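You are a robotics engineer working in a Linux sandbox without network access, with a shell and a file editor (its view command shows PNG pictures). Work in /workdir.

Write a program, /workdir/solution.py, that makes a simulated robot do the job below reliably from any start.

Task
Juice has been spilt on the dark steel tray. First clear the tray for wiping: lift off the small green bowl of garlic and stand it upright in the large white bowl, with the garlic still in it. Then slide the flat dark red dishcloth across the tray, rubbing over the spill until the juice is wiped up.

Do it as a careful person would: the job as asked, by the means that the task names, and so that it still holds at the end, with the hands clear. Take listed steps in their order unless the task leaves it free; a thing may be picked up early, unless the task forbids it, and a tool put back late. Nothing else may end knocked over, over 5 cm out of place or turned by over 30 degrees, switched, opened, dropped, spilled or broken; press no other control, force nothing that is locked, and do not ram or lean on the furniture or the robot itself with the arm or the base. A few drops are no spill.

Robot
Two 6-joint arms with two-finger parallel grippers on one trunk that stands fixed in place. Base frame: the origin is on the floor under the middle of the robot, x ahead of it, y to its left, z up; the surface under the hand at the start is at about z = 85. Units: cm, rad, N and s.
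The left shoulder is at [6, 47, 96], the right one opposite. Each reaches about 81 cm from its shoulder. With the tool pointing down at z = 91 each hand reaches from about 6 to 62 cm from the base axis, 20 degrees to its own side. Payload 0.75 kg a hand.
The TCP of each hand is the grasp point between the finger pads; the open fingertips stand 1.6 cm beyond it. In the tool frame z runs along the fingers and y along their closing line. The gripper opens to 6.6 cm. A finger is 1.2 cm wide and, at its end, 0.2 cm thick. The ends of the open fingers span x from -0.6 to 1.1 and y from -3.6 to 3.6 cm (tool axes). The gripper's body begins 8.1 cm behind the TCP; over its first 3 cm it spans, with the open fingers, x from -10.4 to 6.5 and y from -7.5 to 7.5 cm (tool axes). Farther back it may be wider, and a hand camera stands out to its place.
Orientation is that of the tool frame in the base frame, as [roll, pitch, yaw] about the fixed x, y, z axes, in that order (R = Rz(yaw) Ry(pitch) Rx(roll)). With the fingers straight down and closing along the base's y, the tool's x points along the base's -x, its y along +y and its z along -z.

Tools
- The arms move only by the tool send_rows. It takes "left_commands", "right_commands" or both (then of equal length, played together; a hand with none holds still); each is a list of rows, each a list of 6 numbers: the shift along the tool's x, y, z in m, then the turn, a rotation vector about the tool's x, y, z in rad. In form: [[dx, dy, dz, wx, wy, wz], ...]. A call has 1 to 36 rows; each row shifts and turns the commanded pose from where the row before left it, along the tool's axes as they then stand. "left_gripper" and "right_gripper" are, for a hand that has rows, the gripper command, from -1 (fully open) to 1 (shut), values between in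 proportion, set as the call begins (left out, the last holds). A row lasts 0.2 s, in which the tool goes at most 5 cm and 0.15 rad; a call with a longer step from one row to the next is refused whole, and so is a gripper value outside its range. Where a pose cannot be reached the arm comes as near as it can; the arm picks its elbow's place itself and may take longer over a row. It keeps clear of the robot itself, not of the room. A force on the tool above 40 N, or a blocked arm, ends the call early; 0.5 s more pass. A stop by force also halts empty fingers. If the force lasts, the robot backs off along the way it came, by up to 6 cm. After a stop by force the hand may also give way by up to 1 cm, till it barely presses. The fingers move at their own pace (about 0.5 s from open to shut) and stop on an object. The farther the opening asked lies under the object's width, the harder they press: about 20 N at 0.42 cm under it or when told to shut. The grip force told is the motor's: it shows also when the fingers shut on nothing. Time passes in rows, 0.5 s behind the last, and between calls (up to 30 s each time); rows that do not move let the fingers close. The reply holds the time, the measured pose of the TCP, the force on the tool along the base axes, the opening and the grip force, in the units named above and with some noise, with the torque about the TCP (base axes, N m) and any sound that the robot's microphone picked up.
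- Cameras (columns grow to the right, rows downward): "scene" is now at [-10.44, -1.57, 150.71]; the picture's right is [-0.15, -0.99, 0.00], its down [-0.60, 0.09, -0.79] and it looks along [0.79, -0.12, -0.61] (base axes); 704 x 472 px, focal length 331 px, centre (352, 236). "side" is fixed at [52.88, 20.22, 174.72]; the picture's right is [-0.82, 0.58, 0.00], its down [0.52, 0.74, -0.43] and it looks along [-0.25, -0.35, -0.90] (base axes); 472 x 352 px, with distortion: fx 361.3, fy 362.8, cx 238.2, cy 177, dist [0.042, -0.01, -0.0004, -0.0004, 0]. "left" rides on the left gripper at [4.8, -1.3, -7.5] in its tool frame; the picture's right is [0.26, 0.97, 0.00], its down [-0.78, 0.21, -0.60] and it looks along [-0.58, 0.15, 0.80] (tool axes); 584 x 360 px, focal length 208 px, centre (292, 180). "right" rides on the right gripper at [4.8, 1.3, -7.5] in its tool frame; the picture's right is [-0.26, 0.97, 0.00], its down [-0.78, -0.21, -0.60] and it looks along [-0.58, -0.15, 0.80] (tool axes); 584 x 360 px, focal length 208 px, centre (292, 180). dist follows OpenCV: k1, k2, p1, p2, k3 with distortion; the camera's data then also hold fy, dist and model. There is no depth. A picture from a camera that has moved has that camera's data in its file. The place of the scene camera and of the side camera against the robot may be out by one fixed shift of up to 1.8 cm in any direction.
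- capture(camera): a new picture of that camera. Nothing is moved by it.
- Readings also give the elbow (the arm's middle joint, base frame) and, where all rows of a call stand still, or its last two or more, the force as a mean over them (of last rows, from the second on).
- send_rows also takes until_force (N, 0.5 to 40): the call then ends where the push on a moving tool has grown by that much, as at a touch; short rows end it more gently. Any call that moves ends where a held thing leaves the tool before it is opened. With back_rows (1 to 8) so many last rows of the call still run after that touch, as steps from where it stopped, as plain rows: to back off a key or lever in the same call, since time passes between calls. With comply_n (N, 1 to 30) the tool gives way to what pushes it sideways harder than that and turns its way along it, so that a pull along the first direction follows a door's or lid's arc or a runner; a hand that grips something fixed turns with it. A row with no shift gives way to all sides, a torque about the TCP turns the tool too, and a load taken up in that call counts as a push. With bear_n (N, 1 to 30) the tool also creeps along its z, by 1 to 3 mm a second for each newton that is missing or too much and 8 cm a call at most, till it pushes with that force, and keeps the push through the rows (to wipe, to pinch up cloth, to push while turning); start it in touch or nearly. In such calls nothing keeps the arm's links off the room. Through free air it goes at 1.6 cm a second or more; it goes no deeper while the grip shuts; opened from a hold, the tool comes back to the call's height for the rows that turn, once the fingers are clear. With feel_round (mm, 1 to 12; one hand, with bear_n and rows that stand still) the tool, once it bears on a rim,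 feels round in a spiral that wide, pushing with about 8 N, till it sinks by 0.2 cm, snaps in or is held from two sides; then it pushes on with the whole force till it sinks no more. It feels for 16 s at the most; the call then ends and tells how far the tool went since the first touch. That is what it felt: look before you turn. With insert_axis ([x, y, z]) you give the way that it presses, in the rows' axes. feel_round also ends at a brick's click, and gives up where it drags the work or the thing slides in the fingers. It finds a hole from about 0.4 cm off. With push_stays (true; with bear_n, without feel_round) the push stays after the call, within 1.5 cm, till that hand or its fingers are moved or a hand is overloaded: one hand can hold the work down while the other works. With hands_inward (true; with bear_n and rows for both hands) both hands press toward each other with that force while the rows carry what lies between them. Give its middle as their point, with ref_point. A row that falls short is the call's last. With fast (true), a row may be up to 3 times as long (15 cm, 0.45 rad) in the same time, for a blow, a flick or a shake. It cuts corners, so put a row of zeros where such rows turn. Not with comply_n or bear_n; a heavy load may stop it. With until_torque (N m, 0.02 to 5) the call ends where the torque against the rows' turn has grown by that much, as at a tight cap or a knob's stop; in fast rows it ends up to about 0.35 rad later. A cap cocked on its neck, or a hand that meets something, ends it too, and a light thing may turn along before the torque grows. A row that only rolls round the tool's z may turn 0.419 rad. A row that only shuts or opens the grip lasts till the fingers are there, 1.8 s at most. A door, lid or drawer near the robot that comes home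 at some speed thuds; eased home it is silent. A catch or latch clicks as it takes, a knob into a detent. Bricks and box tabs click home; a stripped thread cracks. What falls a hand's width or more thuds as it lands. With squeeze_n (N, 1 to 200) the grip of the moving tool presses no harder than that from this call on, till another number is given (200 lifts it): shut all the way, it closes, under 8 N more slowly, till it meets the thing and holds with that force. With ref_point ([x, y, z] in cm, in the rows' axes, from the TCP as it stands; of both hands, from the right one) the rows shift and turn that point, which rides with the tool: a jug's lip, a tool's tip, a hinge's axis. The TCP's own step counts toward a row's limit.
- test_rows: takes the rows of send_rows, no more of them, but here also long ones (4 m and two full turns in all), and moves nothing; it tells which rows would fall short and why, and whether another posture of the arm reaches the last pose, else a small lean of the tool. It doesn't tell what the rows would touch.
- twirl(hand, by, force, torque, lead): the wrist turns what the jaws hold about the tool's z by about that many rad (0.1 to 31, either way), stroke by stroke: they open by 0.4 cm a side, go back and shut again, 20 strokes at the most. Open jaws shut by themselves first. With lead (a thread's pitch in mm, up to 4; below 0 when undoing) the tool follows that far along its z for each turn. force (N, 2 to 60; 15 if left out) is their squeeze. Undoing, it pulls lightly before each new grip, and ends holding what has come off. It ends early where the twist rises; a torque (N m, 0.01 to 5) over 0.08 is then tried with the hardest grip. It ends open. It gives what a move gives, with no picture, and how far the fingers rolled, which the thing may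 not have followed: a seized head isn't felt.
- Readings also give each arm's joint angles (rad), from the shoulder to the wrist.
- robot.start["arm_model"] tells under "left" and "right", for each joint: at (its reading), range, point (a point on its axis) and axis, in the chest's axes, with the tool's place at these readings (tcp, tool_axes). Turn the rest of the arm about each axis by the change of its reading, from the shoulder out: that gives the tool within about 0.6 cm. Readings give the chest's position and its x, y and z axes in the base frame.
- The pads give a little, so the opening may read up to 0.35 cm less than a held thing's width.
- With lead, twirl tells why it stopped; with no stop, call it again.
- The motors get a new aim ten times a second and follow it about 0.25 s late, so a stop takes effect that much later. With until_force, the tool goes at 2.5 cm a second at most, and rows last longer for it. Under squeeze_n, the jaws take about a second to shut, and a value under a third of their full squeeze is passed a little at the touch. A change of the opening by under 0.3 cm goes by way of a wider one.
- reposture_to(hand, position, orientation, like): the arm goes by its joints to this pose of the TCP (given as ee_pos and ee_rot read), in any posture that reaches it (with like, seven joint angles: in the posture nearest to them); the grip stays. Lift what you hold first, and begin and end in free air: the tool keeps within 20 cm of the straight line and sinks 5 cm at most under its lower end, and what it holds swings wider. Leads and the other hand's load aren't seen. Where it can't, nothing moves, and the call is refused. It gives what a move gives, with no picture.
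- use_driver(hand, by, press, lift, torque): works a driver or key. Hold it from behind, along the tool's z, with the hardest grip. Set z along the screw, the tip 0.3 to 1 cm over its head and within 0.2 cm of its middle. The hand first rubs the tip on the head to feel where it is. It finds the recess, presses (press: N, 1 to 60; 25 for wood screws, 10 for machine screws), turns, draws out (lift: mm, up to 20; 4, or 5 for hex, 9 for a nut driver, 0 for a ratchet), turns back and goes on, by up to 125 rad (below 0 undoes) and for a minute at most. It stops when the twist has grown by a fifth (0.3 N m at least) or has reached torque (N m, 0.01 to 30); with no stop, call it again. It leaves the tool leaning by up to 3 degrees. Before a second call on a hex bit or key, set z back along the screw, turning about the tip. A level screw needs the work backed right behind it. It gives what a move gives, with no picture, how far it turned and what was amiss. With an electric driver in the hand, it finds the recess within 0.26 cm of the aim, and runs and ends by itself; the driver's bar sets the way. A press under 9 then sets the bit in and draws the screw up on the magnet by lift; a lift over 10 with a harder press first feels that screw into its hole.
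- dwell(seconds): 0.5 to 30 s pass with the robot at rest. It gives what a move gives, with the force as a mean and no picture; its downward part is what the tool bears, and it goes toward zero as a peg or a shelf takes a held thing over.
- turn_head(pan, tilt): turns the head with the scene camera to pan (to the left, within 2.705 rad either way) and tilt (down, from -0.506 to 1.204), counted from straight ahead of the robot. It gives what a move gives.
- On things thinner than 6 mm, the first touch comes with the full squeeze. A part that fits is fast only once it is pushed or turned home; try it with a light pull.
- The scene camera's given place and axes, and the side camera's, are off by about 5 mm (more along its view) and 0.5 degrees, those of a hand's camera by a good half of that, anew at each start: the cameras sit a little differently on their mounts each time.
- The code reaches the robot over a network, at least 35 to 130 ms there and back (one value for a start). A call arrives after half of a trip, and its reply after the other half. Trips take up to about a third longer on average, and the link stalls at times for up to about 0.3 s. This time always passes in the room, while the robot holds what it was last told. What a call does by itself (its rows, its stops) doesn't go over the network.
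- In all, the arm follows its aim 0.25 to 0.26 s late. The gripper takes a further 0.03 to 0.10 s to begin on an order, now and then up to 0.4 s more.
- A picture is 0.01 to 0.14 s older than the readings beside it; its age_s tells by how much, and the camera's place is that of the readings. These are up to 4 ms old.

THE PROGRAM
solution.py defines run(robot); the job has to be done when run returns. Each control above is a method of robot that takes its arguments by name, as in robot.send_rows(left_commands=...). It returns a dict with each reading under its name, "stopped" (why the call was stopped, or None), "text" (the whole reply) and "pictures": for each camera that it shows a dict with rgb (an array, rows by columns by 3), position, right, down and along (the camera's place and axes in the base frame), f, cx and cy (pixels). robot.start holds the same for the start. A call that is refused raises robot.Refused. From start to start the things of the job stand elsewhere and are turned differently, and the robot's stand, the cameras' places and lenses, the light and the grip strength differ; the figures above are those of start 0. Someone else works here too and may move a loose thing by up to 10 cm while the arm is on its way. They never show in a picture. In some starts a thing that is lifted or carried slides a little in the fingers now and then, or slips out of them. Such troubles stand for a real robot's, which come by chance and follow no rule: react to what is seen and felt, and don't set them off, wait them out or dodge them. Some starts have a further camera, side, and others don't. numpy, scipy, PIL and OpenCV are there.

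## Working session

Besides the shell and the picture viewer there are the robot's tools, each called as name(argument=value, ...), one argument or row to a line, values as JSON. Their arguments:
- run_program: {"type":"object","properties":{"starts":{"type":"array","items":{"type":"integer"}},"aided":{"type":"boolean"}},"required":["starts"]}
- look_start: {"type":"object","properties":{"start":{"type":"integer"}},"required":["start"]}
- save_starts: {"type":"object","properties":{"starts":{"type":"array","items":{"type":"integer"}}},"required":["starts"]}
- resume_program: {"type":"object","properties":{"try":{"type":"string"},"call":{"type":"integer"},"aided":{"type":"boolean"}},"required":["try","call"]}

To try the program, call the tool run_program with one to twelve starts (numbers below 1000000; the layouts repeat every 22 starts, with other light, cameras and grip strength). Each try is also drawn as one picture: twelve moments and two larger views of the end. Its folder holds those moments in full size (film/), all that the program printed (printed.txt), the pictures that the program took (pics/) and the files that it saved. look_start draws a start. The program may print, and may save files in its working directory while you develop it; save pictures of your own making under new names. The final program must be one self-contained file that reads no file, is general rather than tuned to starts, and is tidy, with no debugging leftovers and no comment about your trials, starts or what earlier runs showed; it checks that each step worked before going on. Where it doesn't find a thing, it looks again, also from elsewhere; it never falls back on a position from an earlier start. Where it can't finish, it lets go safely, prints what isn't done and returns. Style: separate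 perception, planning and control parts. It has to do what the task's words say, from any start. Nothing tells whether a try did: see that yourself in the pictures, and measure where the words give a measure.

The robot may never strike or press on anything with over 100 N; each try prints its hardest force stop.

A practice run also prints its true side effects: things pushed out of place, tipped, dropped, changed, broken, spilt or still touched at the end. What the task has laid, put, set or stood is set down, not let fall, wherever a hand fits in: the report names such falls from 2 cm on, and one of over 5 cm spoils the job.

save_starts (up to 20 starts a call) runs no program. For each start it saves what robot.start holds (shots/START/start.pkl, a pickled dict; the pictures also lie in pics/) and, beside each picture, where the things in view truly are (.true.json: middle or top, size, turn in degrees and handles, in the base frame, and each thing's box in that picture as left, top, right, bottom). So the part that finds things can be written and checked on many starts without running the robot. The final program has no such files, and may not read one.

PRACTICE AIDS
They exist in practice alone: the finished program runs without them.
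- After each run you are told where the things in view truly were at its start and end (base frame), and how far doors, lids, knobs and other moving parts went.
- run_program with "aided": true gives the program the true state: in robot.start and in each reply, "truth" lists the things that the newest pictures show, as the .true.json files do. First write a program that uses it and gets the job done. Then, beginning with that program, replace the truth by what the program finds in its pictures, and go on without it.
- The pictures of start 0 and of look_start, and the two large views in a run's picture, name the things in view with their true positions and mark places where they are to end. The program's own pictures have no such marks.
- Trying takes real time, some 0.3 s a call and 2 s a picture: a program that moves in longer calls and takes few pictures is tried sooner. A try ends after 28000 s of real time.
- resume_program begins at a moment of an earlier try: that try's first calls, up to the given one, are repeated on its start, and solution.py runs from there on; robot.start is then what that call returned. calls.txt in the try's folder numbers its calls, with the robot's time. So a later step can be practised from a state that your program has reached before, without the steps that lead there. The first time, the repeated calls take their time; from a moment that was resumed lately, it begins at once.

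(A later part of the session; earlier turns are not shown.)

```bash
cd /workdir; cat dev/b_planning.py
```

```text
# --------------------------------------------------------------------------
# Planning
# --------------------------------------------------------------------------

WALL_SLOPE = np.radians(19.0)       # the green bowl's wall, from the vertical
BITE = 1.1                          # how far past the rim the TCP goes
FINGERTIP = 1.6                     # how far the fingertips stand beyond the TCP
LEAST_ELBOW_BEND = 0.7              # a straighter arm reads its own friction as a large force
MOST_LEAN = np.radians(54.0)
HEADINGS = np.radians(np.arange(-60, 81, 20))       # round the rim, well within the wrist's roll
EASY_STRAIN = 0.4                   # a more strained pinch is better left to the other arm
IMPOSSIBLE_STRAIN = 3.0
NEAR_WHITE = WHITE_RADIUS + GREEN_RADIUS + 3.0      # nearer middles leave no room for the fingers
CLOVE_OPENING = 3.8
RUB_MARGINS = np.array([2.5, 1.0])  # round the juice: outward, and sideways, where the fingertips add to it
LANE_WIDTH = 1.3
CLEAR_Z = COUNTER_Z + 21.0
PARK_Z = COUNTER_Z + 28.0


@dataclass
class Pose:
    position: np.ndarray
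    axes: np.ndarray

    @property
    def lean(self):
        return angle_between(self.axes[:, 2], -UP)

    @property
    def nip(self):
        """Where the middle of a clove lies when the fingertips stand on the floor round it."""
        return self.position + self.axes @ (0.1, 0.0, FINGERTIP - 0.35)

    def shifted(self, shift):
        return Pose(self.position + shift, self.axes)

    def turned(self, rotation_vector):
        return Pose(self.position, turn_3d(rotation_vector) @ self.axes)

    def backed(self, distance):
        return self.shifted(-distance * self.axes[:, 2])

    def to_tool(self, rim):
        return Rim((rim.centre - self.position) @ self.axes, rim.normal @ self.axes, rim.support)

    def to_base(self, rim):
        return Rim(self.position + self.axes @ rim.centre, self.axes @ rim.normal, rim.support)


class Reach:
    """What one arm's links allow. The tool leans away from the shoulder to reach farther."""

    def __init__(self, start, side):
        model = start["arm_model"][side]
        shoulder, elbow, wrist = (np.array(model["point"][joint]) for joint in (1, 3, 5))
        self.shoulder = shoulder + start["chest position"]
        self.hand = np.linalg.norm(np.array(model["tcp"]) - wrist)
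        stretched = np.linalg.norm(elbow - shoulder) + np.linalg.norm(wrist - elbow)
        self.span = stretched * np.cos(LEAST_ELBOW_BEND / 2)

    def outward(self, point):
        return unit(at_height(point[:2] - self.shoulder[:2], 0.0))

    def distance(self, point):
        return gap_2d(point, self.shoulder)

    def farthest(self, z, lean):
        rise = z + self.hand * np.cos(lean) - self.shoulder[2]
        return np.sqrt(self.span ** 2 - rise ** 2) + self.hand * np.sin(lean)

    def overreach(self, pose):
        return np.linalg.norm(pose.backed(self.hand).position - self.shoulder) - self.span

    def leaned(self, pose):
        """The pose, leaning outward by as much more as it takes to be reached."""
        step = turn_3d(0.01 * np.cross(self.outward(pose.position), UP))
        while self.overreach(pose) > 0.0 and pose.lean < MOST_LEAN:
            pose = Pose(pose.position, step @ pose.axes)
        return pose

    def lean_for(self, point, least):
        """The smallest lean from the given one on that reaches the point; MOST_LEAN if none does."""
        for lean in np.arange(least, MOST_LEAN, 0.01):
            if self.farthest(point[2], lean) >= self.distance(point):
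                return lean
        return MOST_LEAN


def leaning_axes(outward, lean, closing):
    """Tool axes that lean outward, with the fingers closing 'along' that way or 'across' it."""
    z = np.sin(lean) * outward - np.cos(lean) * UP
    y = np.cos(lean) * outward + np.sin(lean) * UP if closing == "along" else np.cross(UP, outward)
    return np.column_stack([np.cross(y, z), y, z])


def way_to_park(reach, pose):
    """Up clear of the counter, then in near the shoulder, out of the head camera's view of the work."""
    place = at_height(reach.shoulder + (15.0, -7.0 * np.sign(reach.shoulder[1]), 0.0), PARK_Z)
    park = Pose(place, leaning_axes(reach.outward(place), 0.0, "along"))
    rise = CLEAR_Z - pose.position[2]
    if rise <= 0.0:
        return [park]
    drawn_in = np.clip(reach.distance(pose.position) - reach.farthest(CLEAR_Z, 0.1), 0.0, 0.7 * rise)
    return [pose.shifted(rise * UP - drawn_in * reach.outward(pose.position)), park]


def hand_outline(pose, opening):
    """Points on the outside of the fingers, of their rail and of the cameras, as they close in on a pose."""
    points = [(x, y, -7.2) for x in (-3.0, 3.0) for y in np.linspace(-7.5, 7.5, 9)]
    points += [(x, y, -7.6) for x in np.linspace(-10.4, 6.5, 10) for y in (-2.0, 2.0)]
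    for z in np.linspace(-6.5, FINGERTIP, 10):
        width, thickness = (np.interp(z, (-4.5, FINGERTIP), ends) for ends in ((2.8, 0.7), (2.6, 0.2)))
        points += [(x * width, y * (opening / 2 + thickness), z) for x in (-1, 0, 1) for y in (-1, 1)]
    return np.concatenate([pose.backed(back).position + points @ pose.axes.T for back in (0.0, 2.0, 4.0)])


def clearance(points, white, inside):
    """How far points keep from their side of the white bowl's wall."""
    heights, radii = np.array(WHITE_PROFILE[::-1]).T
    beyond = (np.linalg.norm(points[:, :2] - white.centre[:2], axis=1)
              - np.interp(points[:, 2] - COUNTER_Z, heights, radii))
    return np.maximum(-beyond - 0.4 if inside else beyond, points[:, 2] - WHITE_RIM_Z).min()


def opening_for_wall(play, misfit):
    """The opening that leaves so much play round a wall that stands askew between the fingers."""
    return 0.4 + play + 3.0 * abs(misfit)


@dataclass
class Pinch:
    """A way to take the green bowl by its rim, with one finger inside and one outside."""
    reach: Reach
    heading: float          # round the rim, from the side nearest the shoulder
    raised: float           # the fingers follow the wall (0) or point straight down (1)
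    play: float

    def on_wall(self, rim):
        """The pose in which the fingers would lie flat on the wall."""
        way = turn_3d(self.heading * UP) @ self.reach.outward(rim.centre)
        inward = unit(way - (way @ rim.normal) * rim.normal)
        z = np.sin(WALL_SLOPE) * inward - np.cos(WALL_SLOPE) * rim.normal
        y = np.cos(WALL_SLOPE) * inward + np.sin(WALL_SLOPE) * rim.normal
        return Pose(rim.centre - (GREEN_RADIUS + 0.15) * inward + BITE * z,
                    np.column_stack([np.cross(y, z), y, z]))

    def pose(self, rim):
        wall = self.on_wall(rim)
        rising = self.raised * wall.lean * unit(np.cross(wall.axes[:, 2], -UP) + 1e-9)
        z = self.reach.leaned(wall.turned(rising)).axes[:, 2]
        x = unit(np.cross(wall.axes[:, 1], z))
        return Pose(wall.position, np.column_stack([x, np.cross(z, x), z]))

    def skew(self, rim):
        """The fingers' swing along the wall, and their misfit across it, which shutting takes out."""
        return np.arcsin(self.pose(rim).axes[:, 2] @ self.on_wall(rim).axes[:, :2])

    def opening(self, rim):
        return opening_for_wall(self.play, self.skew(rim)[1])

    def held_rim(self, rim):
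        """Where the rim lies in the tool frame once the fingers are shut."""
        wall = self.on_wall(rim)
        return wall.turned(self.skew(rim)[0] * wall.axes[:, 1]).to_tool(rim)

    def strain(self, rim, white):
        """How awkward the pinch is: by the tilt it causes, by lack of room, by dipping into the garlic."""
        pose, (swing, misfit) = self.pose(rim), np.abs(self.skew(rim))
        points = hand_outline(pose, opening_for_wall(self.play, misfit))
        room = min(clearance(points, white, is_inside(rim, white)), points[:, 2].min() - TRAY_FLOOR_Z)
        tilting = max(0.0, pose.to_base(self.held_rim(rim)).tilt - rim.tilt)
        dip = max(0.0, rim.centre[2] - BITE - pose.position[2])
        impossible = pose.lean >= MOST_LEAN or misfit > 0.62 or swing > 0.42 or room < -1.0
        return (0.5 * (misfit + tilting) + 0.6 * swing + 0.3 * max(0.0, 1.5 - room) + 0.1 * dip
                + 0.1 * abs(self.heading) + 0.03 * self.raised + 0.08 * (2.6 - self.play)
                + IMPOSSIBLE_STRAIN * impossible)


def best_pinch(reach, rim, white):
    """The least strained pinch for one arm, and its strain."""
    pinches = [Pinch(reach, heading, raised, play) for heading in HEADINGS
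               for raised in (0.0, 0.5, 1.0) for play in (2.6, 1.5)]
    strains = [pinch.strain(rim, white) for pinch in pinches]
    return pinches[np.argmin(strains)], min(strains)


def is_well_held(held, as_pinched):
    """Whether the fingertips still reach well down the wall, and the bowl has not swung round."""
    rim_at_fingers = held.centre @ held.normal / held.normal[2]
    log("overlap", float(FINGERTIP - rim_at_fingers), "swing", angle_between(held.normal, as_pinched.normal))
    return FINGERTIP - rim_at_fingers > 1.4 and angle_between(held.normal, as_pinched.normal) < 0.4


def freeing_pose(reach, pose, rim, white):
    """Up off the floor and away from the white bowl's wall; drawn in if the arm is at full stretch."""
    gap = gap_2d(rim.centre, white.centre)
    aside = -min(gap, 2.0) if is_inside(rim, white) else np.clip(NEAR_WHITE - 1.0 - gap, 0.0, 2.5)
    freed = pose.shifted(5.0 * UP + aside * at_height(rim.centre - white.centre, 0.0) / max(gap, 0.1))
    return freed.shifted(-np.clip(reach.overreach(freed), 0.0, 1.5) * reach.outward(freed.position))


def holding_pose(reach, held, place, foot_z):
    """The pose that holds the bowl over a place with its foot at foot_z, as level as it can be."""
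    outward = reach.outward(place)
    level_lean = np.clip(np.arctan2(held.normal[1], -held.normal[2]) - 0.04, 0.0, WALL_SLOPE + 0.05)
    sideways = turn_3d(np.clip(np.arcsin(held.normal[0]), -0.3, 0.3) * outward)
    for lean in np.arange(level_lean, MOST_LEAN, 0.01):
        axes = sideways @ leaning_axes(outward, lean, "along")
        pose = Pose(at_height(place, foot_z) - axes @ held.foot, axes)
        if reach.distance(pose.position) <= reach.farthest(pose.position[2], lean):
            break
    return pose


def turning_way(reach, held, start, end, steps=6):
    """Poses in which the hand turns about the bowl while the bowl goes straight, briskly at first."""
    turn = Rotation.from_matrix(end.axes @ start.axes.T).as_rotvec()
    first, last = start.to_base(held).foot, end.to_base(held).foot
    way = []
    for share in np.arange(1, steps) / steps:
        axes = start.turned(share * turn).axes
        way.append(reach.leaned(Pose(first + np.sqrt(share) * (last - first) - axes @ held.foot, axes)))
    return [*way, end]


def level_carry_place(reach, place, foot_z):
    """The place, drawn toward the shoulder as far as is needed to hold the bowl level there."""
    limit = reach.farthest(foot_z + GREEN_HEIGHT, WALL_SLOPE) + GREEN_RADIUS - 1.0
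    return at_height(place, foot_z) - max(0.0, reach.distance(place) - limit) * reach.outward(place)


def place_beside(reach, white, bowl, foot_z):
    """Where the bowl, coming from its place, must have risen above the white bowl's rim."""
    gap = min(gap_2d(bowl, white.centre), NEAR_WHITE)
    return level_carry_place(reach, white.centre + gap * unit(at_height(bowl - white.centre, 0.0)), foot_z)


def place_inside(reach, white):
    """A little beyond the white bowl's middle, which leaves the outer finger room at its rim."""
    return white.centre + 0.9 * reach.outward(white.centre)


def is_inside(green, white):
    return gap_2d(green.centre, white.centre) < WHITE_RADIUS - 3.0


def relay_place(reaches, tray, cloth, juice):
    """The free place on the tray that the farther of the two arms reaches best."""
    places = Rectangle(tray.centre, tray.half - GREEN_RADIUS - 1.0, tray.yaw).grid()
    free = [place for place in places if not cloth.contains(place, -GREEN_RADIUS)
            and (juice is None or np.linalg.norm(juice - place, axis=1).min() > GREEN_RADIUS + 1.0)]
    return min(free, key=lambda place: max(reach.distance(place) for reach in reaches), default=None)


def cloth_room(tray, cloth):
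    """Where the cloth's middle may go without the cloth riding up the tray's edge."""
    turn = np.abs(turn_2d(cloth.yaw - tray.yaw))
    return Rectangle(tray.centre, tray.half - turn @ np.full(2, CLOTH_SIDE / 2) - 2.0, tray.yaw)


def rubbing_strokes(reach, room, wet):
    """Places for the cloth's middle: lanes to and fro within the outline of what is wet, then crosswise."""
    outward = reach.outward(wet.mean(axis=0))
    axes = turn_2d(np.arctan2(outward[1], outward[0]))
    fringe = RUB_MARGINS * Rim(np.zeros(3), UP).spokes(24)[:, :2]
    spots = ((wet @ axes)[:, None] + fringe).reshape(-1, 2)
    strokes = []
    for across in (0, 1):
        low, high = spots[:, across].min(), spots[:, across].max()
        lanes = np.linspace(low, high, int(np.ceil((high - low) / LANE_WIDTH)) + 1)
        for index, lane in enumerate(lanes[::-1] if across else lanes):
            along = spots[np.abs(spots[:, across] - lane) <= LANE_WIDTH / 2, 1 - across]
            ends = sorted((along.min(), along.max()), reverse=index % 2 == 1) if len(along) else []
            strokes += [(end, lane) if across else (lane, end) for end in ends]
    return room.to_base(np.clip(room.to_local(np.array(strokes) @ axes.T), -room.half, room.half))


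def cloth_rest(room, home, wet):
    """The place nearest the cloth's own where it leaves all that was wet in plain view."""
    places = room.grid()
    gaps = np.abs(room.to_local(places)[:, None] - room.to_local(wet)).max(axis=2).min(axis=1)
    covered = np.maximum(0.0, CLOTH_SIDE / 2 + 3.0 - gaps)
    return places[np.argmin(np.linalg.norm(places - home, axis=1) + 10.0 * covered)]


def squaring_turn(cloth, home):
    """The least turn that lays the square cloth's edges as they lay at first."""
    return (home.yaw - cloth.yaw + np.pi / 4) % (np.pi / 2) - np.pi / 4


def fingertip_pose(reach, place, lean, turn=0.0):
    """Both fingertips level, to either side of the place."""
    axes = leaning_axes(turn_3d(turn * UP) @ reach.outward(place), lean, "across")
    return Pose(place - FINGERTIP * axes[:, 2], axes)


def pressing_pose(reach, middle, lean):
    return fingertip_pose(reach, at_height(middle, CLOTH_TOP_Z), lean)


def picking_pose(reach, clove, white):
    """The most upright pose round a clove that is within reach and clear of the white bowl, or None."""
    for lean in np.radians((10, 20, 30, 38, 45)):
        for turn in (0.0, -0.5, 0.5, -1.0, 1.0):
            pose = fingertip_pose(reach, clove, lean, turn)
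            if reach.overreach(pose) < -0.5 and clearance(hand_outline(pose, CLOVE_OPENING), white, False) > 1.5:
                return pose
    return None


def returning_pose(reach, green):
    """The fingertips in the middle of the green bowl, just over the garlic."""
    return fingertip_pose(reach, at_height(green.centre, WHITE_FLOOR_Z + 3.0), np.radians(10.0))


def rows_through(poses, pace, turn_pace=0.11):
    """Rows for send_rows that lead in straight lines from the first pose through the others."""
    rows = []
    for first, second in zip(poses, poses[1:]):
        shift = second.position - first.position
        turn = Rotation.from_matrix(first.axes.T @ second.axes).as_rotvec()
        count = int(np.ceil(max(np.linalg.norm(shift) / pace, np.linalg.norm(turn) / turn_pace, 1.0)))
        for index in range(count):
            axes = first.axes @ turn_3d(turn * index / count)
            rows.append([float(value) for value in (*(shift @ axes / count / 100), *(turn / count))])
    return rows
```

```bash
cd /workdir; cat dev/c_control.py
```

```text
# --------------------------------------------------------------------------
# Control
# --------------------------------------------------------------------------

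FULL_OPENING = 6.6
ROWS_PER_CALL = 36
STILL = [0.0] * 6
RISING_LAG = 2.5                    # how far a loaded arm stays below its aim when it rises
STIFFNESS = 5.0                     # N for each cm that the aim lies under what the hand bears on
SQUEEZES_N = (3.0, 5.5, 7.5, 11.0, 16.0, 60.0)
CLOVE_OPENINGS = (2.2, 1.8, 1.45, 1.1, 0.75, 0.4)
CLOVE_SQUEEZE_N = 1.5
FEELING_N = 2.0
TOUCH_N = 6.0
PRESS_N = 4.0
BOWL_ATTEMPTS = 10
GARLIC_ATTEMPTS = 30
CLOVE_ATTEMPTS = 3
WIPE_ATTEMPTS = 8
LEAST_ROUNDS = 2                    # the second round takes up drops too small for the head camera


class Setback(Exception):
    """A step did not work out."""


class Arm:
    """One arm. It remembers its commanded pose (aim), which the soft joints only come near."""

    def __init__(self, robot, side):
        self.robot, self.side = robot, side
        self.reach = Reach(robot.start, side)
        self.reading = robot.start
        self.aim = self.pose
        self.bearing = False
        self.twist = None           # how the hand is truly turned against its reading, in tool axes

    @property
    def pose(self):
        angles = self.reading[self.side + "_ee_rot"]
        return Pose(np.array(self.reading[self.side + "_ee_pos"], float),
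                    Rotation.from_euler("xyz", angles).as_matrix())

    @property
    def opening(self):
        return self.reading[self.side + "_width"]

    @property
    def push(self):
        return self.reading[self.side + "_force"][2]

    @property
    def holds(self):
        return self.opening > 0.12 and self.reading[self.side + "_grip_force"] > 5.0

    def send(self, rows, opening=None, **options):
        """Play the rows; returns why they ended early, or None."""
        if opening is not None:
            options[self.side + "_gripper"] = 1.0 - 2.0 * min(opening / FULL_OPENING, 1.0)
        for first in range(0, len(rows), ROWS_PER_CALL):
            options[self.side + "_commands"] = rows[first:first + ROWS_PER_CALL]
            try:
                self.reading = self.robot.send_rows(**options)
            except self.robot.Refused as refusal:
                self.aim = self.pose
                raise Setback(f"a move was refused: {refusal}") from refusal
            if self.reading["stopped"] or "out of reach" in self.reading["text"]:
                self.aim = self.pose
                return self.reading["stopped"] or "out of reach"
        return None

    def move(self, *poses, pace=2.5, **options):
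        rows = rows_through([self.aim, *poses], pace)
        self.aim = poses[-1]
        stopped = self.send(rows, **options)
        if stopped:
            raise Setback(f"the {self.side} arm's move ended early ({stopped})")

    def steer(self, *poses, **options):
        """Go on through the poses, allowing for how far the arm now lags its aim."""
        lag = self.aim.position - self.pose.position
        self.move(*(pose.shifted(lag) for pose in poses), **options)

    def feel_down(self, depth):
        """Sink slowly by so much, or until something is touched."""
        start, self.aim = self.aim, self.aim.shifted(-depth * UP)
        self.send(rows_through([start, self.aim], 0.3), until_force=TOUCH_N)

    def bear_down(self, force):
        """Creep along the fingers until they push with that force."""
        self.bearing = True
        self.send([STILL] * 14, bear_n=force)

    def lift_off(self):
        """Take the fingertips off what they bear on; creeping has left the aim deeper than it was sent."""
        if self.bearing:
            self.bearing = False
            self.move(self.aim.backed(9.0), pace=1.5)
            self.aim = Pose(self.pose.position + 0.8 * UP, self.aim.axes)

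    def set_fingers(self, opening):
        self.send([STILL] * 2, opening=opening)

    def shut_gently(self):
        """Raise the squeeze by steps, so that what is gripped turns into line without a jerk."""
        for force in SQUEEZES_N:
            self.send([STILL], opening=0.0, squeeze_n=force)

    def look(self):
        view = View(self.robot.capture(camera=self.side)["pictures"][self.side])
        if self.twist is not None:
            view.turn_about(self.pose.position, self.pose.axes @ self.twist @ self.pose.axes.T)
        return view

    def learn_vertical(self, seen_up):
        """Correct the hand camera by the way in which it saw an upright thing lean."""
        self.twist = turn_3d(np.cross(seen_up, UP) @ self.pose.axes)

    def park(self):
        """Draw the fingers out of whatever they are at, then take the hand out of the way."""
        self.lift_off()
        depth = COUNTER_Z + 14.0 - self.pose.position[2]
        if depth > 0.0:
            self.move(self.aim.shifted((depth + 1.0) * unit(UP - self.aim.axes[:, 2])), pace=1.2)
        way = way_to_park(self.reach, self.aim)
        if np.linalg.norm(self.pose.position - way[-1].position) > 4.0:
            self.move(*way, pace=3.5)


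class Head:
    """The head camera, with the shift that makes it agree with the hand camera."""

    GAZES = ((-0.1, 0.85), (-0.4, 0.8), (0.25, 0.8), (-0.1, 0.6))      # pan, tilt

    def __init__(self, robot):
        self.robot = robot
        self.shift = np.zeros(3)
        self.gaze = None
        self.view = None            # the newest one

    def look(self, gaze=GAZES[0]):
        if gaze != self.gaze:
            self.robot.turn_head(pan=gaze[0], tilt=gaze[1])
            self.gaze = gaze
        self.view = View(self.robot.capture(camera="scene")["pictures"]["scene"], self.shift)
        return self.view

    def search(self, name, finder):
        """Find a thing in the newest view, or else in new ones with the head turned elsewhere."""
        found = finder(self.view)
        for gaze in self.GAZES:
            if found is None:
                found = finder(self.look(gaze))
        if found is None:
            raise Setback(f"{name} is not to be seen")
        return found

    def align(self, true, guess):
        """Look, and shift the camera to see the green bowl where a hand camera does; returns the shift."""
        guess = Rim(at_height(guess.centre, true.centre[2]), true.normal)
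        seen = fit_green_rim(self.look(), guess, 0.01, 0.03)
        log("align", seen)
        if seen is None or gap_2d(seen.centre, true.centre) > 5.0:
            return np.zeros(3)
        shift = at_height(true.centre - seen.centre, 0.0)
        self.shift = self.shift + shift
        self.view.origin = self.view.origin + shift
        log("shift", self.shift)
        return shift

    def survey_tray(self):
        tray = self.search("the tray", find_tray)
        cloth = self.search("the dishcloth", find_cloth)
        return tray, cloth, find_juice(self.view, tray)


class Carrier:
    """Handles the green bowl with one arm, by a pinch on its rim."""

    def __init__(self, arm, head):
        self.arm, self.head, self.reach = arm, head, arm.reach
        self.as_pinched = None      # the rim in the tool frame when the fingers shut
        self.held = None            # the same as last seen; None while the fingers are open

    @property
    def carried(self):
        return self.arm.pose.to_base(self.held)

    def holding(self, place, foot_z):
        return holding_pose(self.reach, self.held, place, foot_z)

    def sight(self, rim, leeway):
        """The resting bowl's rim as the hand camera sees it, and the view of it."""
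        view = self.arm.look()
        seen = fit_resting_rim(view, rim, 1.5, 0.1)
        log("look", seen, "lean", np.degrees(self.arm.aim.lean))
        if seen is None or gap_2d(seen.centre, rim.centre) > leeway:
            raise Setback("the green bowl is no longer where it was")
        if self.arm.twist is None and rim.tilt < 0.01 and seen.tilt < 0.2:
            self.arm.learn_vertical(seen.normal)
            return self.sight(rim, leeway)
        if seen.tilt < 0.12:
            seen.normal = UP
        return seen, view

    def hover(self, pinch, rim):
        """Hold the hand over the bowl and look at it from there."""
        way = [self.reach.leaned(pinch.pose(rim).backed(back)) for back in (19.0, 11.0)]
        self.arm.move(*way, opening=pinch.opening(rim), pace=3.0)
        return self.sight(rim, 5.0)

    def grip(self, rim, white):
        """Close in on the best side of the rim by sight, and shut the fingers on it."""
        pinch, strain = best_pinch(self.reach, rim, white)
        log("pinch", np.degrees(pinch.heading), pinch.raised, pinch.play, "strain", strain)
        if strain >= IMPOSSIBLE_STRAIN:
            raise Setback("no side of the green bowl can be gripped")
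        if angle_between(pinch.pose(rim).axes[:, 1], self.arm.aim.axes[:, 1]) > 0.25:
            rim, _ = self.hover(pinch, rim)
        for back in (4.0, 0.0):
            self.arm.steer(pinch.pose(rim).backed(back), opening=pinch.opening(rim), pace=1.2)
            rim, _ = self.sight(rim, 1.5)
        miss = (pinch.pose(rim).position - self.arm.pose.position) @ self.arm.pose.axes
        log("pinch error", miss)
        if np.abs(miss).max() > 2.0:
            raise Setback("the fingers are kept from the rim")
        if np.abs(miss).max() > 0.6:
            self.arm.steer(pinch.pose(rim), pace=0.6)
        self.arm.set_fingers(opening_for_wall(1.2, pinch.skew(rim)[1]))
        self.held = self.as_pinched = pinch.held_rim(rim)
        self.arm.shut_gently()
        if not self.arm.holds:
            raise Setback("the fingers shut beside the rim")

    def check_hold(self, firm=False):
        """See how the bowl now sits in the fingers."""
        seen = fit_green_rim(self.arm.look(), self.carried, 1.5, 0.25)
        if seen is None or not self.arm.holds:
            raise Setback("the green bowl has left the fingers")
        self.held = self.arm.pose.to_tool(seen)
        log("held", self.held, "base", seen, "tilt", np.degrees(seen.tilt))
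        if firm and not is_well_held(self.held, self.as_pinched):
            raise Setback("the green bowl has slid in the fingers")

    def lift(self, white):
        """Lift the bowl free and hold it level from the shoulder's side; returns the way back."""
        self.arm.move(freeing_pose(self.reach, self.arm.aim, self.carried, white), pace=1.0)
        self.check_hold(firm=True)
        freed = self.arm.aim
        cramped = gap_2d(self.carried.centre, white.centre) < NEAR_WHITE
        foot_z = WHITE_RIM_Z + 1.5 if cramped else max(TRAY_RIM_Z + 1.5, self.carried.foot[2])
        level = self.holding(level_carry_place(self.reach, self.carried.foot, foot_z), foot_z)
        way = turning_way(self.reach, self.held, self.arm.pose, level)
        self.arm.steer(*way, pace=1.5)
        self.check_hold(firm=not cramped)
        return [*way[::-1], freed] if cramped else [self.arm.aim]

    def sight_white_bowl(self, white):
        """Where the white bowl stands now, measured from the held one in the same picture."""
        shift = self.head.align(self.carried, self.carried)
        white = (find_white_bowl(self.head.view, area_around(white.centre + shift, 4.0), 0.2)
                 or self.head.search("the white bowl", find_white_bowl))
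        log("sight", white)
        return white

    def carry_over(self, white):
        """Bring the bowl over the white one; returns the place to lower it to."""
        foot_z = WHITE_RIM_Z + 1.5 + RISING_LAG
        white = self.sight_white_bowl(white)
        way = [self.holding(place_beside(self.reach, white, self.carried.foot, foot_z), foot_z)]
        for _ in range(4):
            self.arm.move(*way, self.holding(place_inside(self.reach, white), foot_z - 0.5))
            self.check_hold()
            white = self.sight_white_bowl(white)
            place, way = place_inside(self.reach, white), []
            if gap_2d(self.carried.foot, place) < 2.8:
                return place
        raise Setback("the green bowl does not come over the white one")

    def stand_in(self, white):
        """Lift the bowl into the white one; if that fails on the way, take it back."""
        way_back = self.lift(white)
        try:
            place = self.carry_over(white)
        except Setback:
            if self.arm.holds:
                rise = max(0.0, self.arm.aim.position[2] - way_back[0].position[2])
                self.arm.move(way_back[0].shifted(rise * UP), *way_back)
            raise
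        self.arm.move(self.holding(place, WHITE_FLOOR_Z + 4.5), pace=1.8)
        self.check_hold()
        self.stand_at(place, WHITE_FLOOR_Z)

    def stand_on_tray(self, place, white):
        self.lift(white)
        self.arm.steer(self.holding(place, self.carried.foot[2]), pace=1.5)
        self.check_hold()
        self.arm.move(self.holding(place, TRAY_FLOOR_Z + 1.8), pace=0.9)
        self.stand_at(place, TRAY_FLOOR_Z)

    def stand_at(self, place, floor_z):
        self.arm.steer(self.holding(place, floor_z + 1.8), pace=0.6)
        self.check_hold()
        self.let_go(floor_z)

    def let_go(self, floor_z=TRAY_FLOOR_Z):
        """Lower the bowl until it stands, if it is still held, and only then open the fingers."""
        if self.held is None:
            return
        for _ in range(4):
            height = self.carried.foot[2] - floor_z
            if self.arm.holds and height > 1.0:
                self.arm.feel_down(height + 1.4)
        DEBUG_LOOK(self.arm)
        self.arm.set_fingers(opening_for_wall(1.1, min(self.carried.tilt, 0.6)))
        self.held = None
        DEBUG_LOOK(self.arm)


class Gatherer:
    """Picks up a stray clove with the fingertips of one hand, and lays it elsewhere."""

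    def __init__(self, carrier):
        self.carrier, self.arm = carrier, carrier.arm

    def miss(self, pose, leeway):
        """How far the hand camera sees the clove lie from where the pose would nip it."""
        cloves = find_cloves(self.arm.look(), pose.nip[2], area_around(pose.nip, 8.0))
        miss = min((clove - pose.nip for clove in cloves), key=np.linalg.norm, default=None)
        log("miss", miss, None if miss is None else miss @ pose.axes)
        if miss is None or np.linalg.norm(miss) > leeway:
            raise Setback("the clove is no longer where it was")
        return miss

    def straddle(self, pose):
        """Set the fingertips down to either side of the clove, and slide them till it is in the middle."""
        self.arm.move(pose.backed(19.0), pose.backed(9.0), opening=CLOVE_OPENING, pace=3.5)
        for leeway, back in ((5.0, 4.0), (1.5, 1.5)):
            pose = pose.shifted(self.miss(pose, leeway))
            self.arm.steer(pose.backed(back), pace=1.2)
        self.arm.bear_down(FEELING_N)
        for _ in range(6):
            miss = self.miss(self.arm.pose, 2.0)
            if np.all(np.abs(miss @ pose.axes[:, :2]) < (0.25, 0.6)):
                return
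            self.arm.move(self.arm.aim.shifted(0.8 * miss), pace=0.3, bear_n=FEELING_N)
        raise Setback("the fingers do not come round the clove")

    def pick(self, pose):
        """Take the push off the floor and shut by small steps, or the clove shoots away."""
        self.straddle(pose)
        self.arm.move(self.arm.aim.shifted(np.clip((self.arm.push - 2.0) / STIFFNESS, 0.0, 1.4) * UP))
        for opening in CLOVE_OPENINGS:
            self.arm.send([STILL], opening=opening, squeeze_n=CLOVE_SQUEEZE_N)
        pose = self.arm.pose
        self.arm.lift_off()
        DEBUG_LOOK(self.arm)
        self.arm.move(pose.backed(17.0))
        if self.arm.opening < CLOVE_OPENINGS[-1] + 0.1:
            raise Setback("the fingers have no hold of the clove")
        return pose

    def lay(self, pose):
        self.arm.move(pose.backed(17.0), pose.backed(3.0), pace=3.0)
        self.release(pose.backed(0.6))

    def release(self, pose):
        self.arm.steer(pose, pace=1.0)
        self.arm.set_fingers(CLOVE_OPENING - 1.0)

    def put_in(self, clove_pose, green):
        """Lay the clove on the others in the green bowl, or back where it was if the bowl has gone."""
        clove_pose = self.pick(clove_pose)
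        pose = returning_pose(self.arm.reach, green)
        try:
            self.arm.move(pose.backed(15.0), pose.backed(10.0), pace=3.0)
            green, _ = self.carrier.sight(green, 4.0)
        except Setback:
            self.arm.move(self.arm.aim.backed(5.0))
            self.lay(clove_pose)
            raise
        self.release(returning_pose(self.arm.reach, green))


class Wiper:
    """Slides the cloth about the tray under the open fingertips of one hand."""

    def __init__(self, arm, head):
        self.arm, self.head = arm, head

    def hover(self, middle, lean, height, leeway):
        """Hold the hand over the cloth; returns its middle as the hand camera sees it."""
        press = pressing_pose(self.arm.reach, middle, lean)
        self.arm.move(press.backed(height + 3.0), press.backed(height), opening=5.0, pace=3.5,
                      squeeze_n=SQUEEZES_N[-1])
        seen = find_cloth(self.arm.look(), area_around(middle, 22.0))
        log("cloth", seen)
        if seen is None or gap_2d(seen.centre, middle) > leeway:
            raise Setback("the dishcloth is no longer where it was")
        return seen.centre

    def press(self, cloth, lean):
        """Come down by sight on the cloth's middle."""
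        middle = self.hover(cloth.centre, lean, 11.0, 6.0)
        again = find_cloth(self.head.look())
        log("again", again and gap_2d(again.centre, cloth.centre), "hand", gap_2d(middle, cloth.centre))
        if again is not None and gap_2d(again.centre, cloth.centre) > 2.0:
            raise Setback("the dishcloth has been moved")
        middle = self.hover(middle, lean, 5.0, 2.0)
        self.arm.steer(pressing_pose(self.arm.reach, middle, lean).backed(1.5), pace=1.0)
        self.arm.bear_down(PRESS_N)

    def check_cloth(self):
        pose = self.arm.pose
        if not shows_cloth_at(self.arm.look(), pose.position + 2.0 * pose.axes[:, 0]):
            raise Setback("the dishcloth is not under the fingertips")

    def slide(self, cloth, places, last_turn):
        """Lead the cloth through the places, turning it on the last stretch; see that it comes along."""
        farthest = max([cloth.centre, *places], key=self.arm.reach.distance)
        self.press(cloth, self.arm.reach.lean_for(at_height(farthest, CLOTH_TOP_Z + 8.0), np.radians(15.0)))
        log("pressing", self.arm.pose.position, np.degrees(self.arm.aim.lean))
        self.check_cloth()
        poses = [self.arm.aim.shifted(at_height(place - cloth.centre, 0.0)) for place in places]
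        poses[-1] = poses[-1].turned(last_turn * UP)
        for leg in (poses[:1], poses[1:]):
            self.arm.move(*leg, pace=1.5, bear_n=PRESS_N)
            self.check_cloth()


class Job:
    """The two steps. Each looks from parked hands, and acts unless it finds its work done."""

    def __init__(self, robot):
        self.robot = robot  # dev
        self.head = Head(robot)
        self.left, self.right = (Carrier(Arm(robot, side), self.head) for side in ("left", "right"))
        self.wiper = Wiper(self.left.arm, self.head)
        self.has_garlic = True
        self.strays = []            # cloves last seen outside the bowls
        self.missed = []            # where cloves have been reached for in vain
        self.rounds = 0
        self.cloth_home = None
        self.wet = None             # all places where juice has been seen

    def clear_hands(self):
        """Set down and let go whatever is held, and park both hands."""
        for carrier in (self.left, self.right):
            carrier.let_go()
            carrier.arm.park()

    def withdraw(self):
        try:
            self.clear_hands()
        except Setback as setback:
            print(f"The hands are not parked: {setback}.")

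    def repeat(self, step, attempts):
        trouble = "the attempts ran out"
        for _ in range(attempts):
            try:
                self.clear_hands()
                self.head.look()
                DEBUG_SIDE(self.robot)
                if step():
                    return
            except Setback as setback:
                trouble = setback
                print(f"Looking afresh: {setback}.")
        raise Setback(trouble)

    def bowl_step(self):
        white = self.head.search("the white bowl", find_white_bowl)
        green = self.head.search("the green bowl", lambda view: find_green_bowl(view, white))
        log("scene", green, white)
        carrier, pinch, place = self.choose_carrier(green, white)
        log(carrier.arm.side, "relay", place)
        seen, close_view = carrier.hover(pinch, green)
        self.has_garlic = shows_garlic(close_view, seen)
        if is_inside(green, white) and min(seen.tilt, green.tilt) < LEANING:
            return True
        shift = self.head.align(seen, green)
        white.centre = white.centre + shift
        carrier.grip(seen, white)
        if place is None:
            carrier.stand_in(white)
        else:
            carrier.stand_on_tray(place + shift[:2], white)
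        return False

    def choose_carrier(self, green, white):
        """The right arm, or else the left one with a place on the tray to hand the bowl on at."""
        if is_inside(green, white):
            return self.right, Pinch(self.right.reach, heading=0.0, raised=0.0, play=1.5), None
        right_pinch, right_strain = best_pinch(self.right.reach, green, white)
        left_pinch, left_strain = best_pinch(self.left.reach, green, white)
        if right_strain > EASY_STRAIN and left_strain < right_strain - 0.15:
            place = relay_place((self.left.reach, self.right.reach), *self.head.survey_tray())
            if place is not None:
                _, strain = best_pinch(self.right.reach, Rim(at_height(place, GREEN_RIM_Z), UP), white)
                if strain < right_strain - 0.12:
                    return self.left, left_pinch, place
        return self.right, right_pinch, None

    def garlic_step(self):
        """Put back a clove that has fallen out; the left arm hands on those too far for the right one."""
        white = self.head.search("the white bowl", find_white_bowl)
        self.strays = find_stray_cloves(self.head.view, white)
        log("strays", *self.strays)
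        worth_trying = [clove for clove in self.strays
                        if sum(gap_2d(clove, place) < 2.0 for place in self.missed) < CLOVE_ATTEMPTS]
        if not worth_trying:
            return True
        clove = min(worth_trying, key=self.right.reach.distance)
        self.missed.append(clove)
        right_pose, left_pose = (picking_pose(carrier.reach, clove, white) for carrier in (self.right, self.left))
        if right_pose is not None:
            green = self.head.search("the green bowl", lambda view: find_green_bowl(view, white))
            Gatherer(self.right).put_in(right_pose, green)
            self.missed.pop()
        elif left_pose is not None:
            place = relay_place((self.left.reach, self.right.reach), *self.head.survey_tray())
            relay = place is not None and picking_pose(self.left.reach, at_height(place, CLOVE_Z), white)
            if relay:
                Gatherer(self.left).pick(left_pose)
                Gatherer(self.left).lay(relay)
        return False

    def wipe_step(self):
        tray, cloth, juice = self.head.survey_tray()
        log("juice", 0.0 if juice is None else len(juice) * JUICE_CELL ** 2, tray, cloth)
        if self.wet is None:
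            self.wet = self.head.search("the juice", lambda view: find_juice(view, tray))
            self.cloth_home = cloth
        elif juice is not None:
            self.wet = np.concatenate([self.wet, juice])
        elif self.rounds >= LEAST_ROUNDS:
            return True
        room = cloth_room(tray, cloth)
        strokes = rubbing_strokes(self.wiper.arm.reach, room, self.wet)
        rest = cloth_rest(room, self.cloth_home.centre, self.wet)
        self.wiper.slide(cloth, [*strokes, rest], squaring_turn(cloth, self.cloth_home))
        self.rounds += 1
        return False


def run(robot):
    job = Job(robot)
    undone = ["the green bowl does not stand in the white one", "the juice is not wiped up"]
    try:
        for step, attempts in ((job.bowl_step, BOWL_ATTEMPTS), (job.wipe_step, WIPE_ATTEMPTS)):
            job.repeat(step, attempts)
            undone.pop(0)
    except Setback as setback:
        print(f"Giving up: {setback}.")
        job.withdraw()
    if not job.has_garlic:
        undone.append("the garlic is not to be seen in the green bowl")
    if undone:
        print(f"Not done: {'; '.join(undone)}.")
    else:
        print("The green bowl stands in the white one and the tray is wiped.")
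```

```bash
cd /workdir; cat dev/exp.py; cat dev/build.sh dev/build_g.sh dev/ed.py dev/lg.sh dev/pics.py; cat dev/t10.py
```

```text
places=[(40,-12,0.),(56,2,0.),(30,-14,0.),(42,2,0.9),(51,-3.5,0.),(58,-14,0.),(36,-9,0.),(54,-8.5,0.)]
g=Gatherer(job.right)
for x,y,dz in places:
    job.clear_hands(); job.head.look()
    white=find_white_bowl(job.head.view); cl=find_stray_cloves(job.head.view,white)
    print('SEEN',[tuple(c[:2].round(1).tolist()) for c in cl], find_cloth(job.head.view).centre.round(1), find_tray(job.head.view).centre.round(1))
    if not cl: break
    last=globals().get('last',(46,-9)); c=min(cl,key=lambda c:gap_2d(c,last))
    pose=picking_pose(job.right.reach,c,white); to=picking_pose(job.right.reach,np.array([x,y,CLOVE_Z+dz]),white)
    if pose is None or to is None: print('NOPOSE',pose,to); continue
    try:
        at=g.pick(pose); print('PICKED',c.round(1),'lean',round(np.degrees(pose.lean)),'w',job.right.arm.opening,'z',at.position[2]); g.lay(to); globals()['last']=(x,y)
    except Setback as e: print('FAILED',c.round(1),round(np.degrees(pose.lean)),e)
job.repeat(job.garlic_step, 10); print('left', job.strays)
#!/bin/bash
cd /workdir
cat dev/a_perception.py dev/b_planning.py dev/c_control.py > dev/prog.py
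if [ "$1" = final ]; then grep -vE '^ *(log\(|DEBUG_|if DEBUG_)|self.robot = robot  # dev' dev/prog.py > solution.py; else
cat dev/prog.py > solution.py
cat >> solution.py <<'F'

import sys; sys.path.insert(0,'/workdir/dev')
from spy import *
_run=run
def run(robot):
    import contextlib,traceback
    with open('log.txt','w') as f, contextlib.redirect_stdout(f):
        try: _run(Spy(robot))
        except Done: pass
        except Exception: traceback.print_exc(file=f)
    print(open('log.txt').read().strip().split('\n')[-1][:200])
F
fi
python3 -m py_compile solution.py
#!/bin/bash
# development: only the garlic step, for resumed tries
cd /workdir
cat dev/a_perception.py dev/b_planning.py dev/c_control.py > dev/prog.py
cat dev/prog.py > solution.py
cat >> solution.py <<'F'

import sys; sys.path.insert(0,'/workdir/dev')
from spy import *
def run(robot):
    import contextlib,traceback
    with open('log.txt','w') as f, contextlib.redirect_stdout(f):
        try:
            print(list(robot.start))
            if 'arm_model' not in robot.start:
                import pickle; robot.start['arm_model']=pickle.load(open('/workdir/shots/0/start.pkl','rb'))['arm_model']
            job=Job(Spy(robot))
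            exec(open('/workdir/dev/exp.py').read(),dict(globals(),job=job))
        except Done: pass
        except Exception: traceback.print_exc(file=f)
    print(open('log.txt').read().strip().split('\n')[-1][:200])
F
python3 -m py_compile solution.py
def sub(path,old,new):
    s=open(path).read(); assert s.count(old)==1,(path,old,s.count(old)); open(path,'w').write(s.replace(old,new))
A,B,C='/workdir/dev/a_perception.py','/workdir/dev/b_planning.py','/workdir/dev/c_control.py'
#!/bin/bash
sed -E 's/ t [0-9.]+//; s/ q4 [0-9.]+//; s/F \[[^,]*, [^,]*, ([^]]*)\]/Fz \1/' runs/$1/log.txt | cut -c1-${2:-100} | tail -n +2 | grep -v "capture"
import sys;sys.path.insert(0,'/workdir/dev')
from u import *
d=sys.argv[1];cam=sys.argv[2];cols=int(sys.argv[3]);sel=sys.argv[4:]
ims=[]
for f in sorted(glob.glob(f'{d}/pics/*_{cam}.png')):
    n=os.path.basename(f)[:3]
    if sel and str(int(n)) not in sel: continue
    if not sel and n=='000': continue
    im=cv2.imread(f)[...,::-1].copy();cv2.putText(im,n,(5,20),0,0.7,(255,255,0),2);ims.append(im)
grid(ims,cols,'/workdir/viz/a.png');print(len(ims))
import sys;sys.path.insert(0,'/workdir/dev')
from u import *
from a_perception import *
from multiprocessing import Pool
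def one(d):
    fs=sorted(glob.glob(d+'/pics/*_scene.png'))
    L=sorted(glob.glob(d+'/pics/*_right.png'))
    last=int(os.path.basename(L[-1])[:3]) if L else 0
    fs=[f for f in fs if int(os.path.basename(f)[:3])>last]
    fs=fs[:1]+fs[-1:]
    out=[]
    for f in fs:
        v=View(load(f)); w=find_white_bowl(v)
        if w is None: continue
        c=find_stray_cloves(v,w)
        if c: out.append((f.split('runs/')[1],[tuple(x[:2].round(1).tolist()) for x in c]))
    return out
ds=[d for d in sorted(glob.glob('/workdir/runs/0*')) if d.split('/')[-1][:3] in (sys.argv[1:] or('012','014','017','018','019','020','021','022','023','025'))]
with Pool(4) as p:
    for o in p.map(one,ds):
        for x in o: print(*x)
print(len(ds))
```

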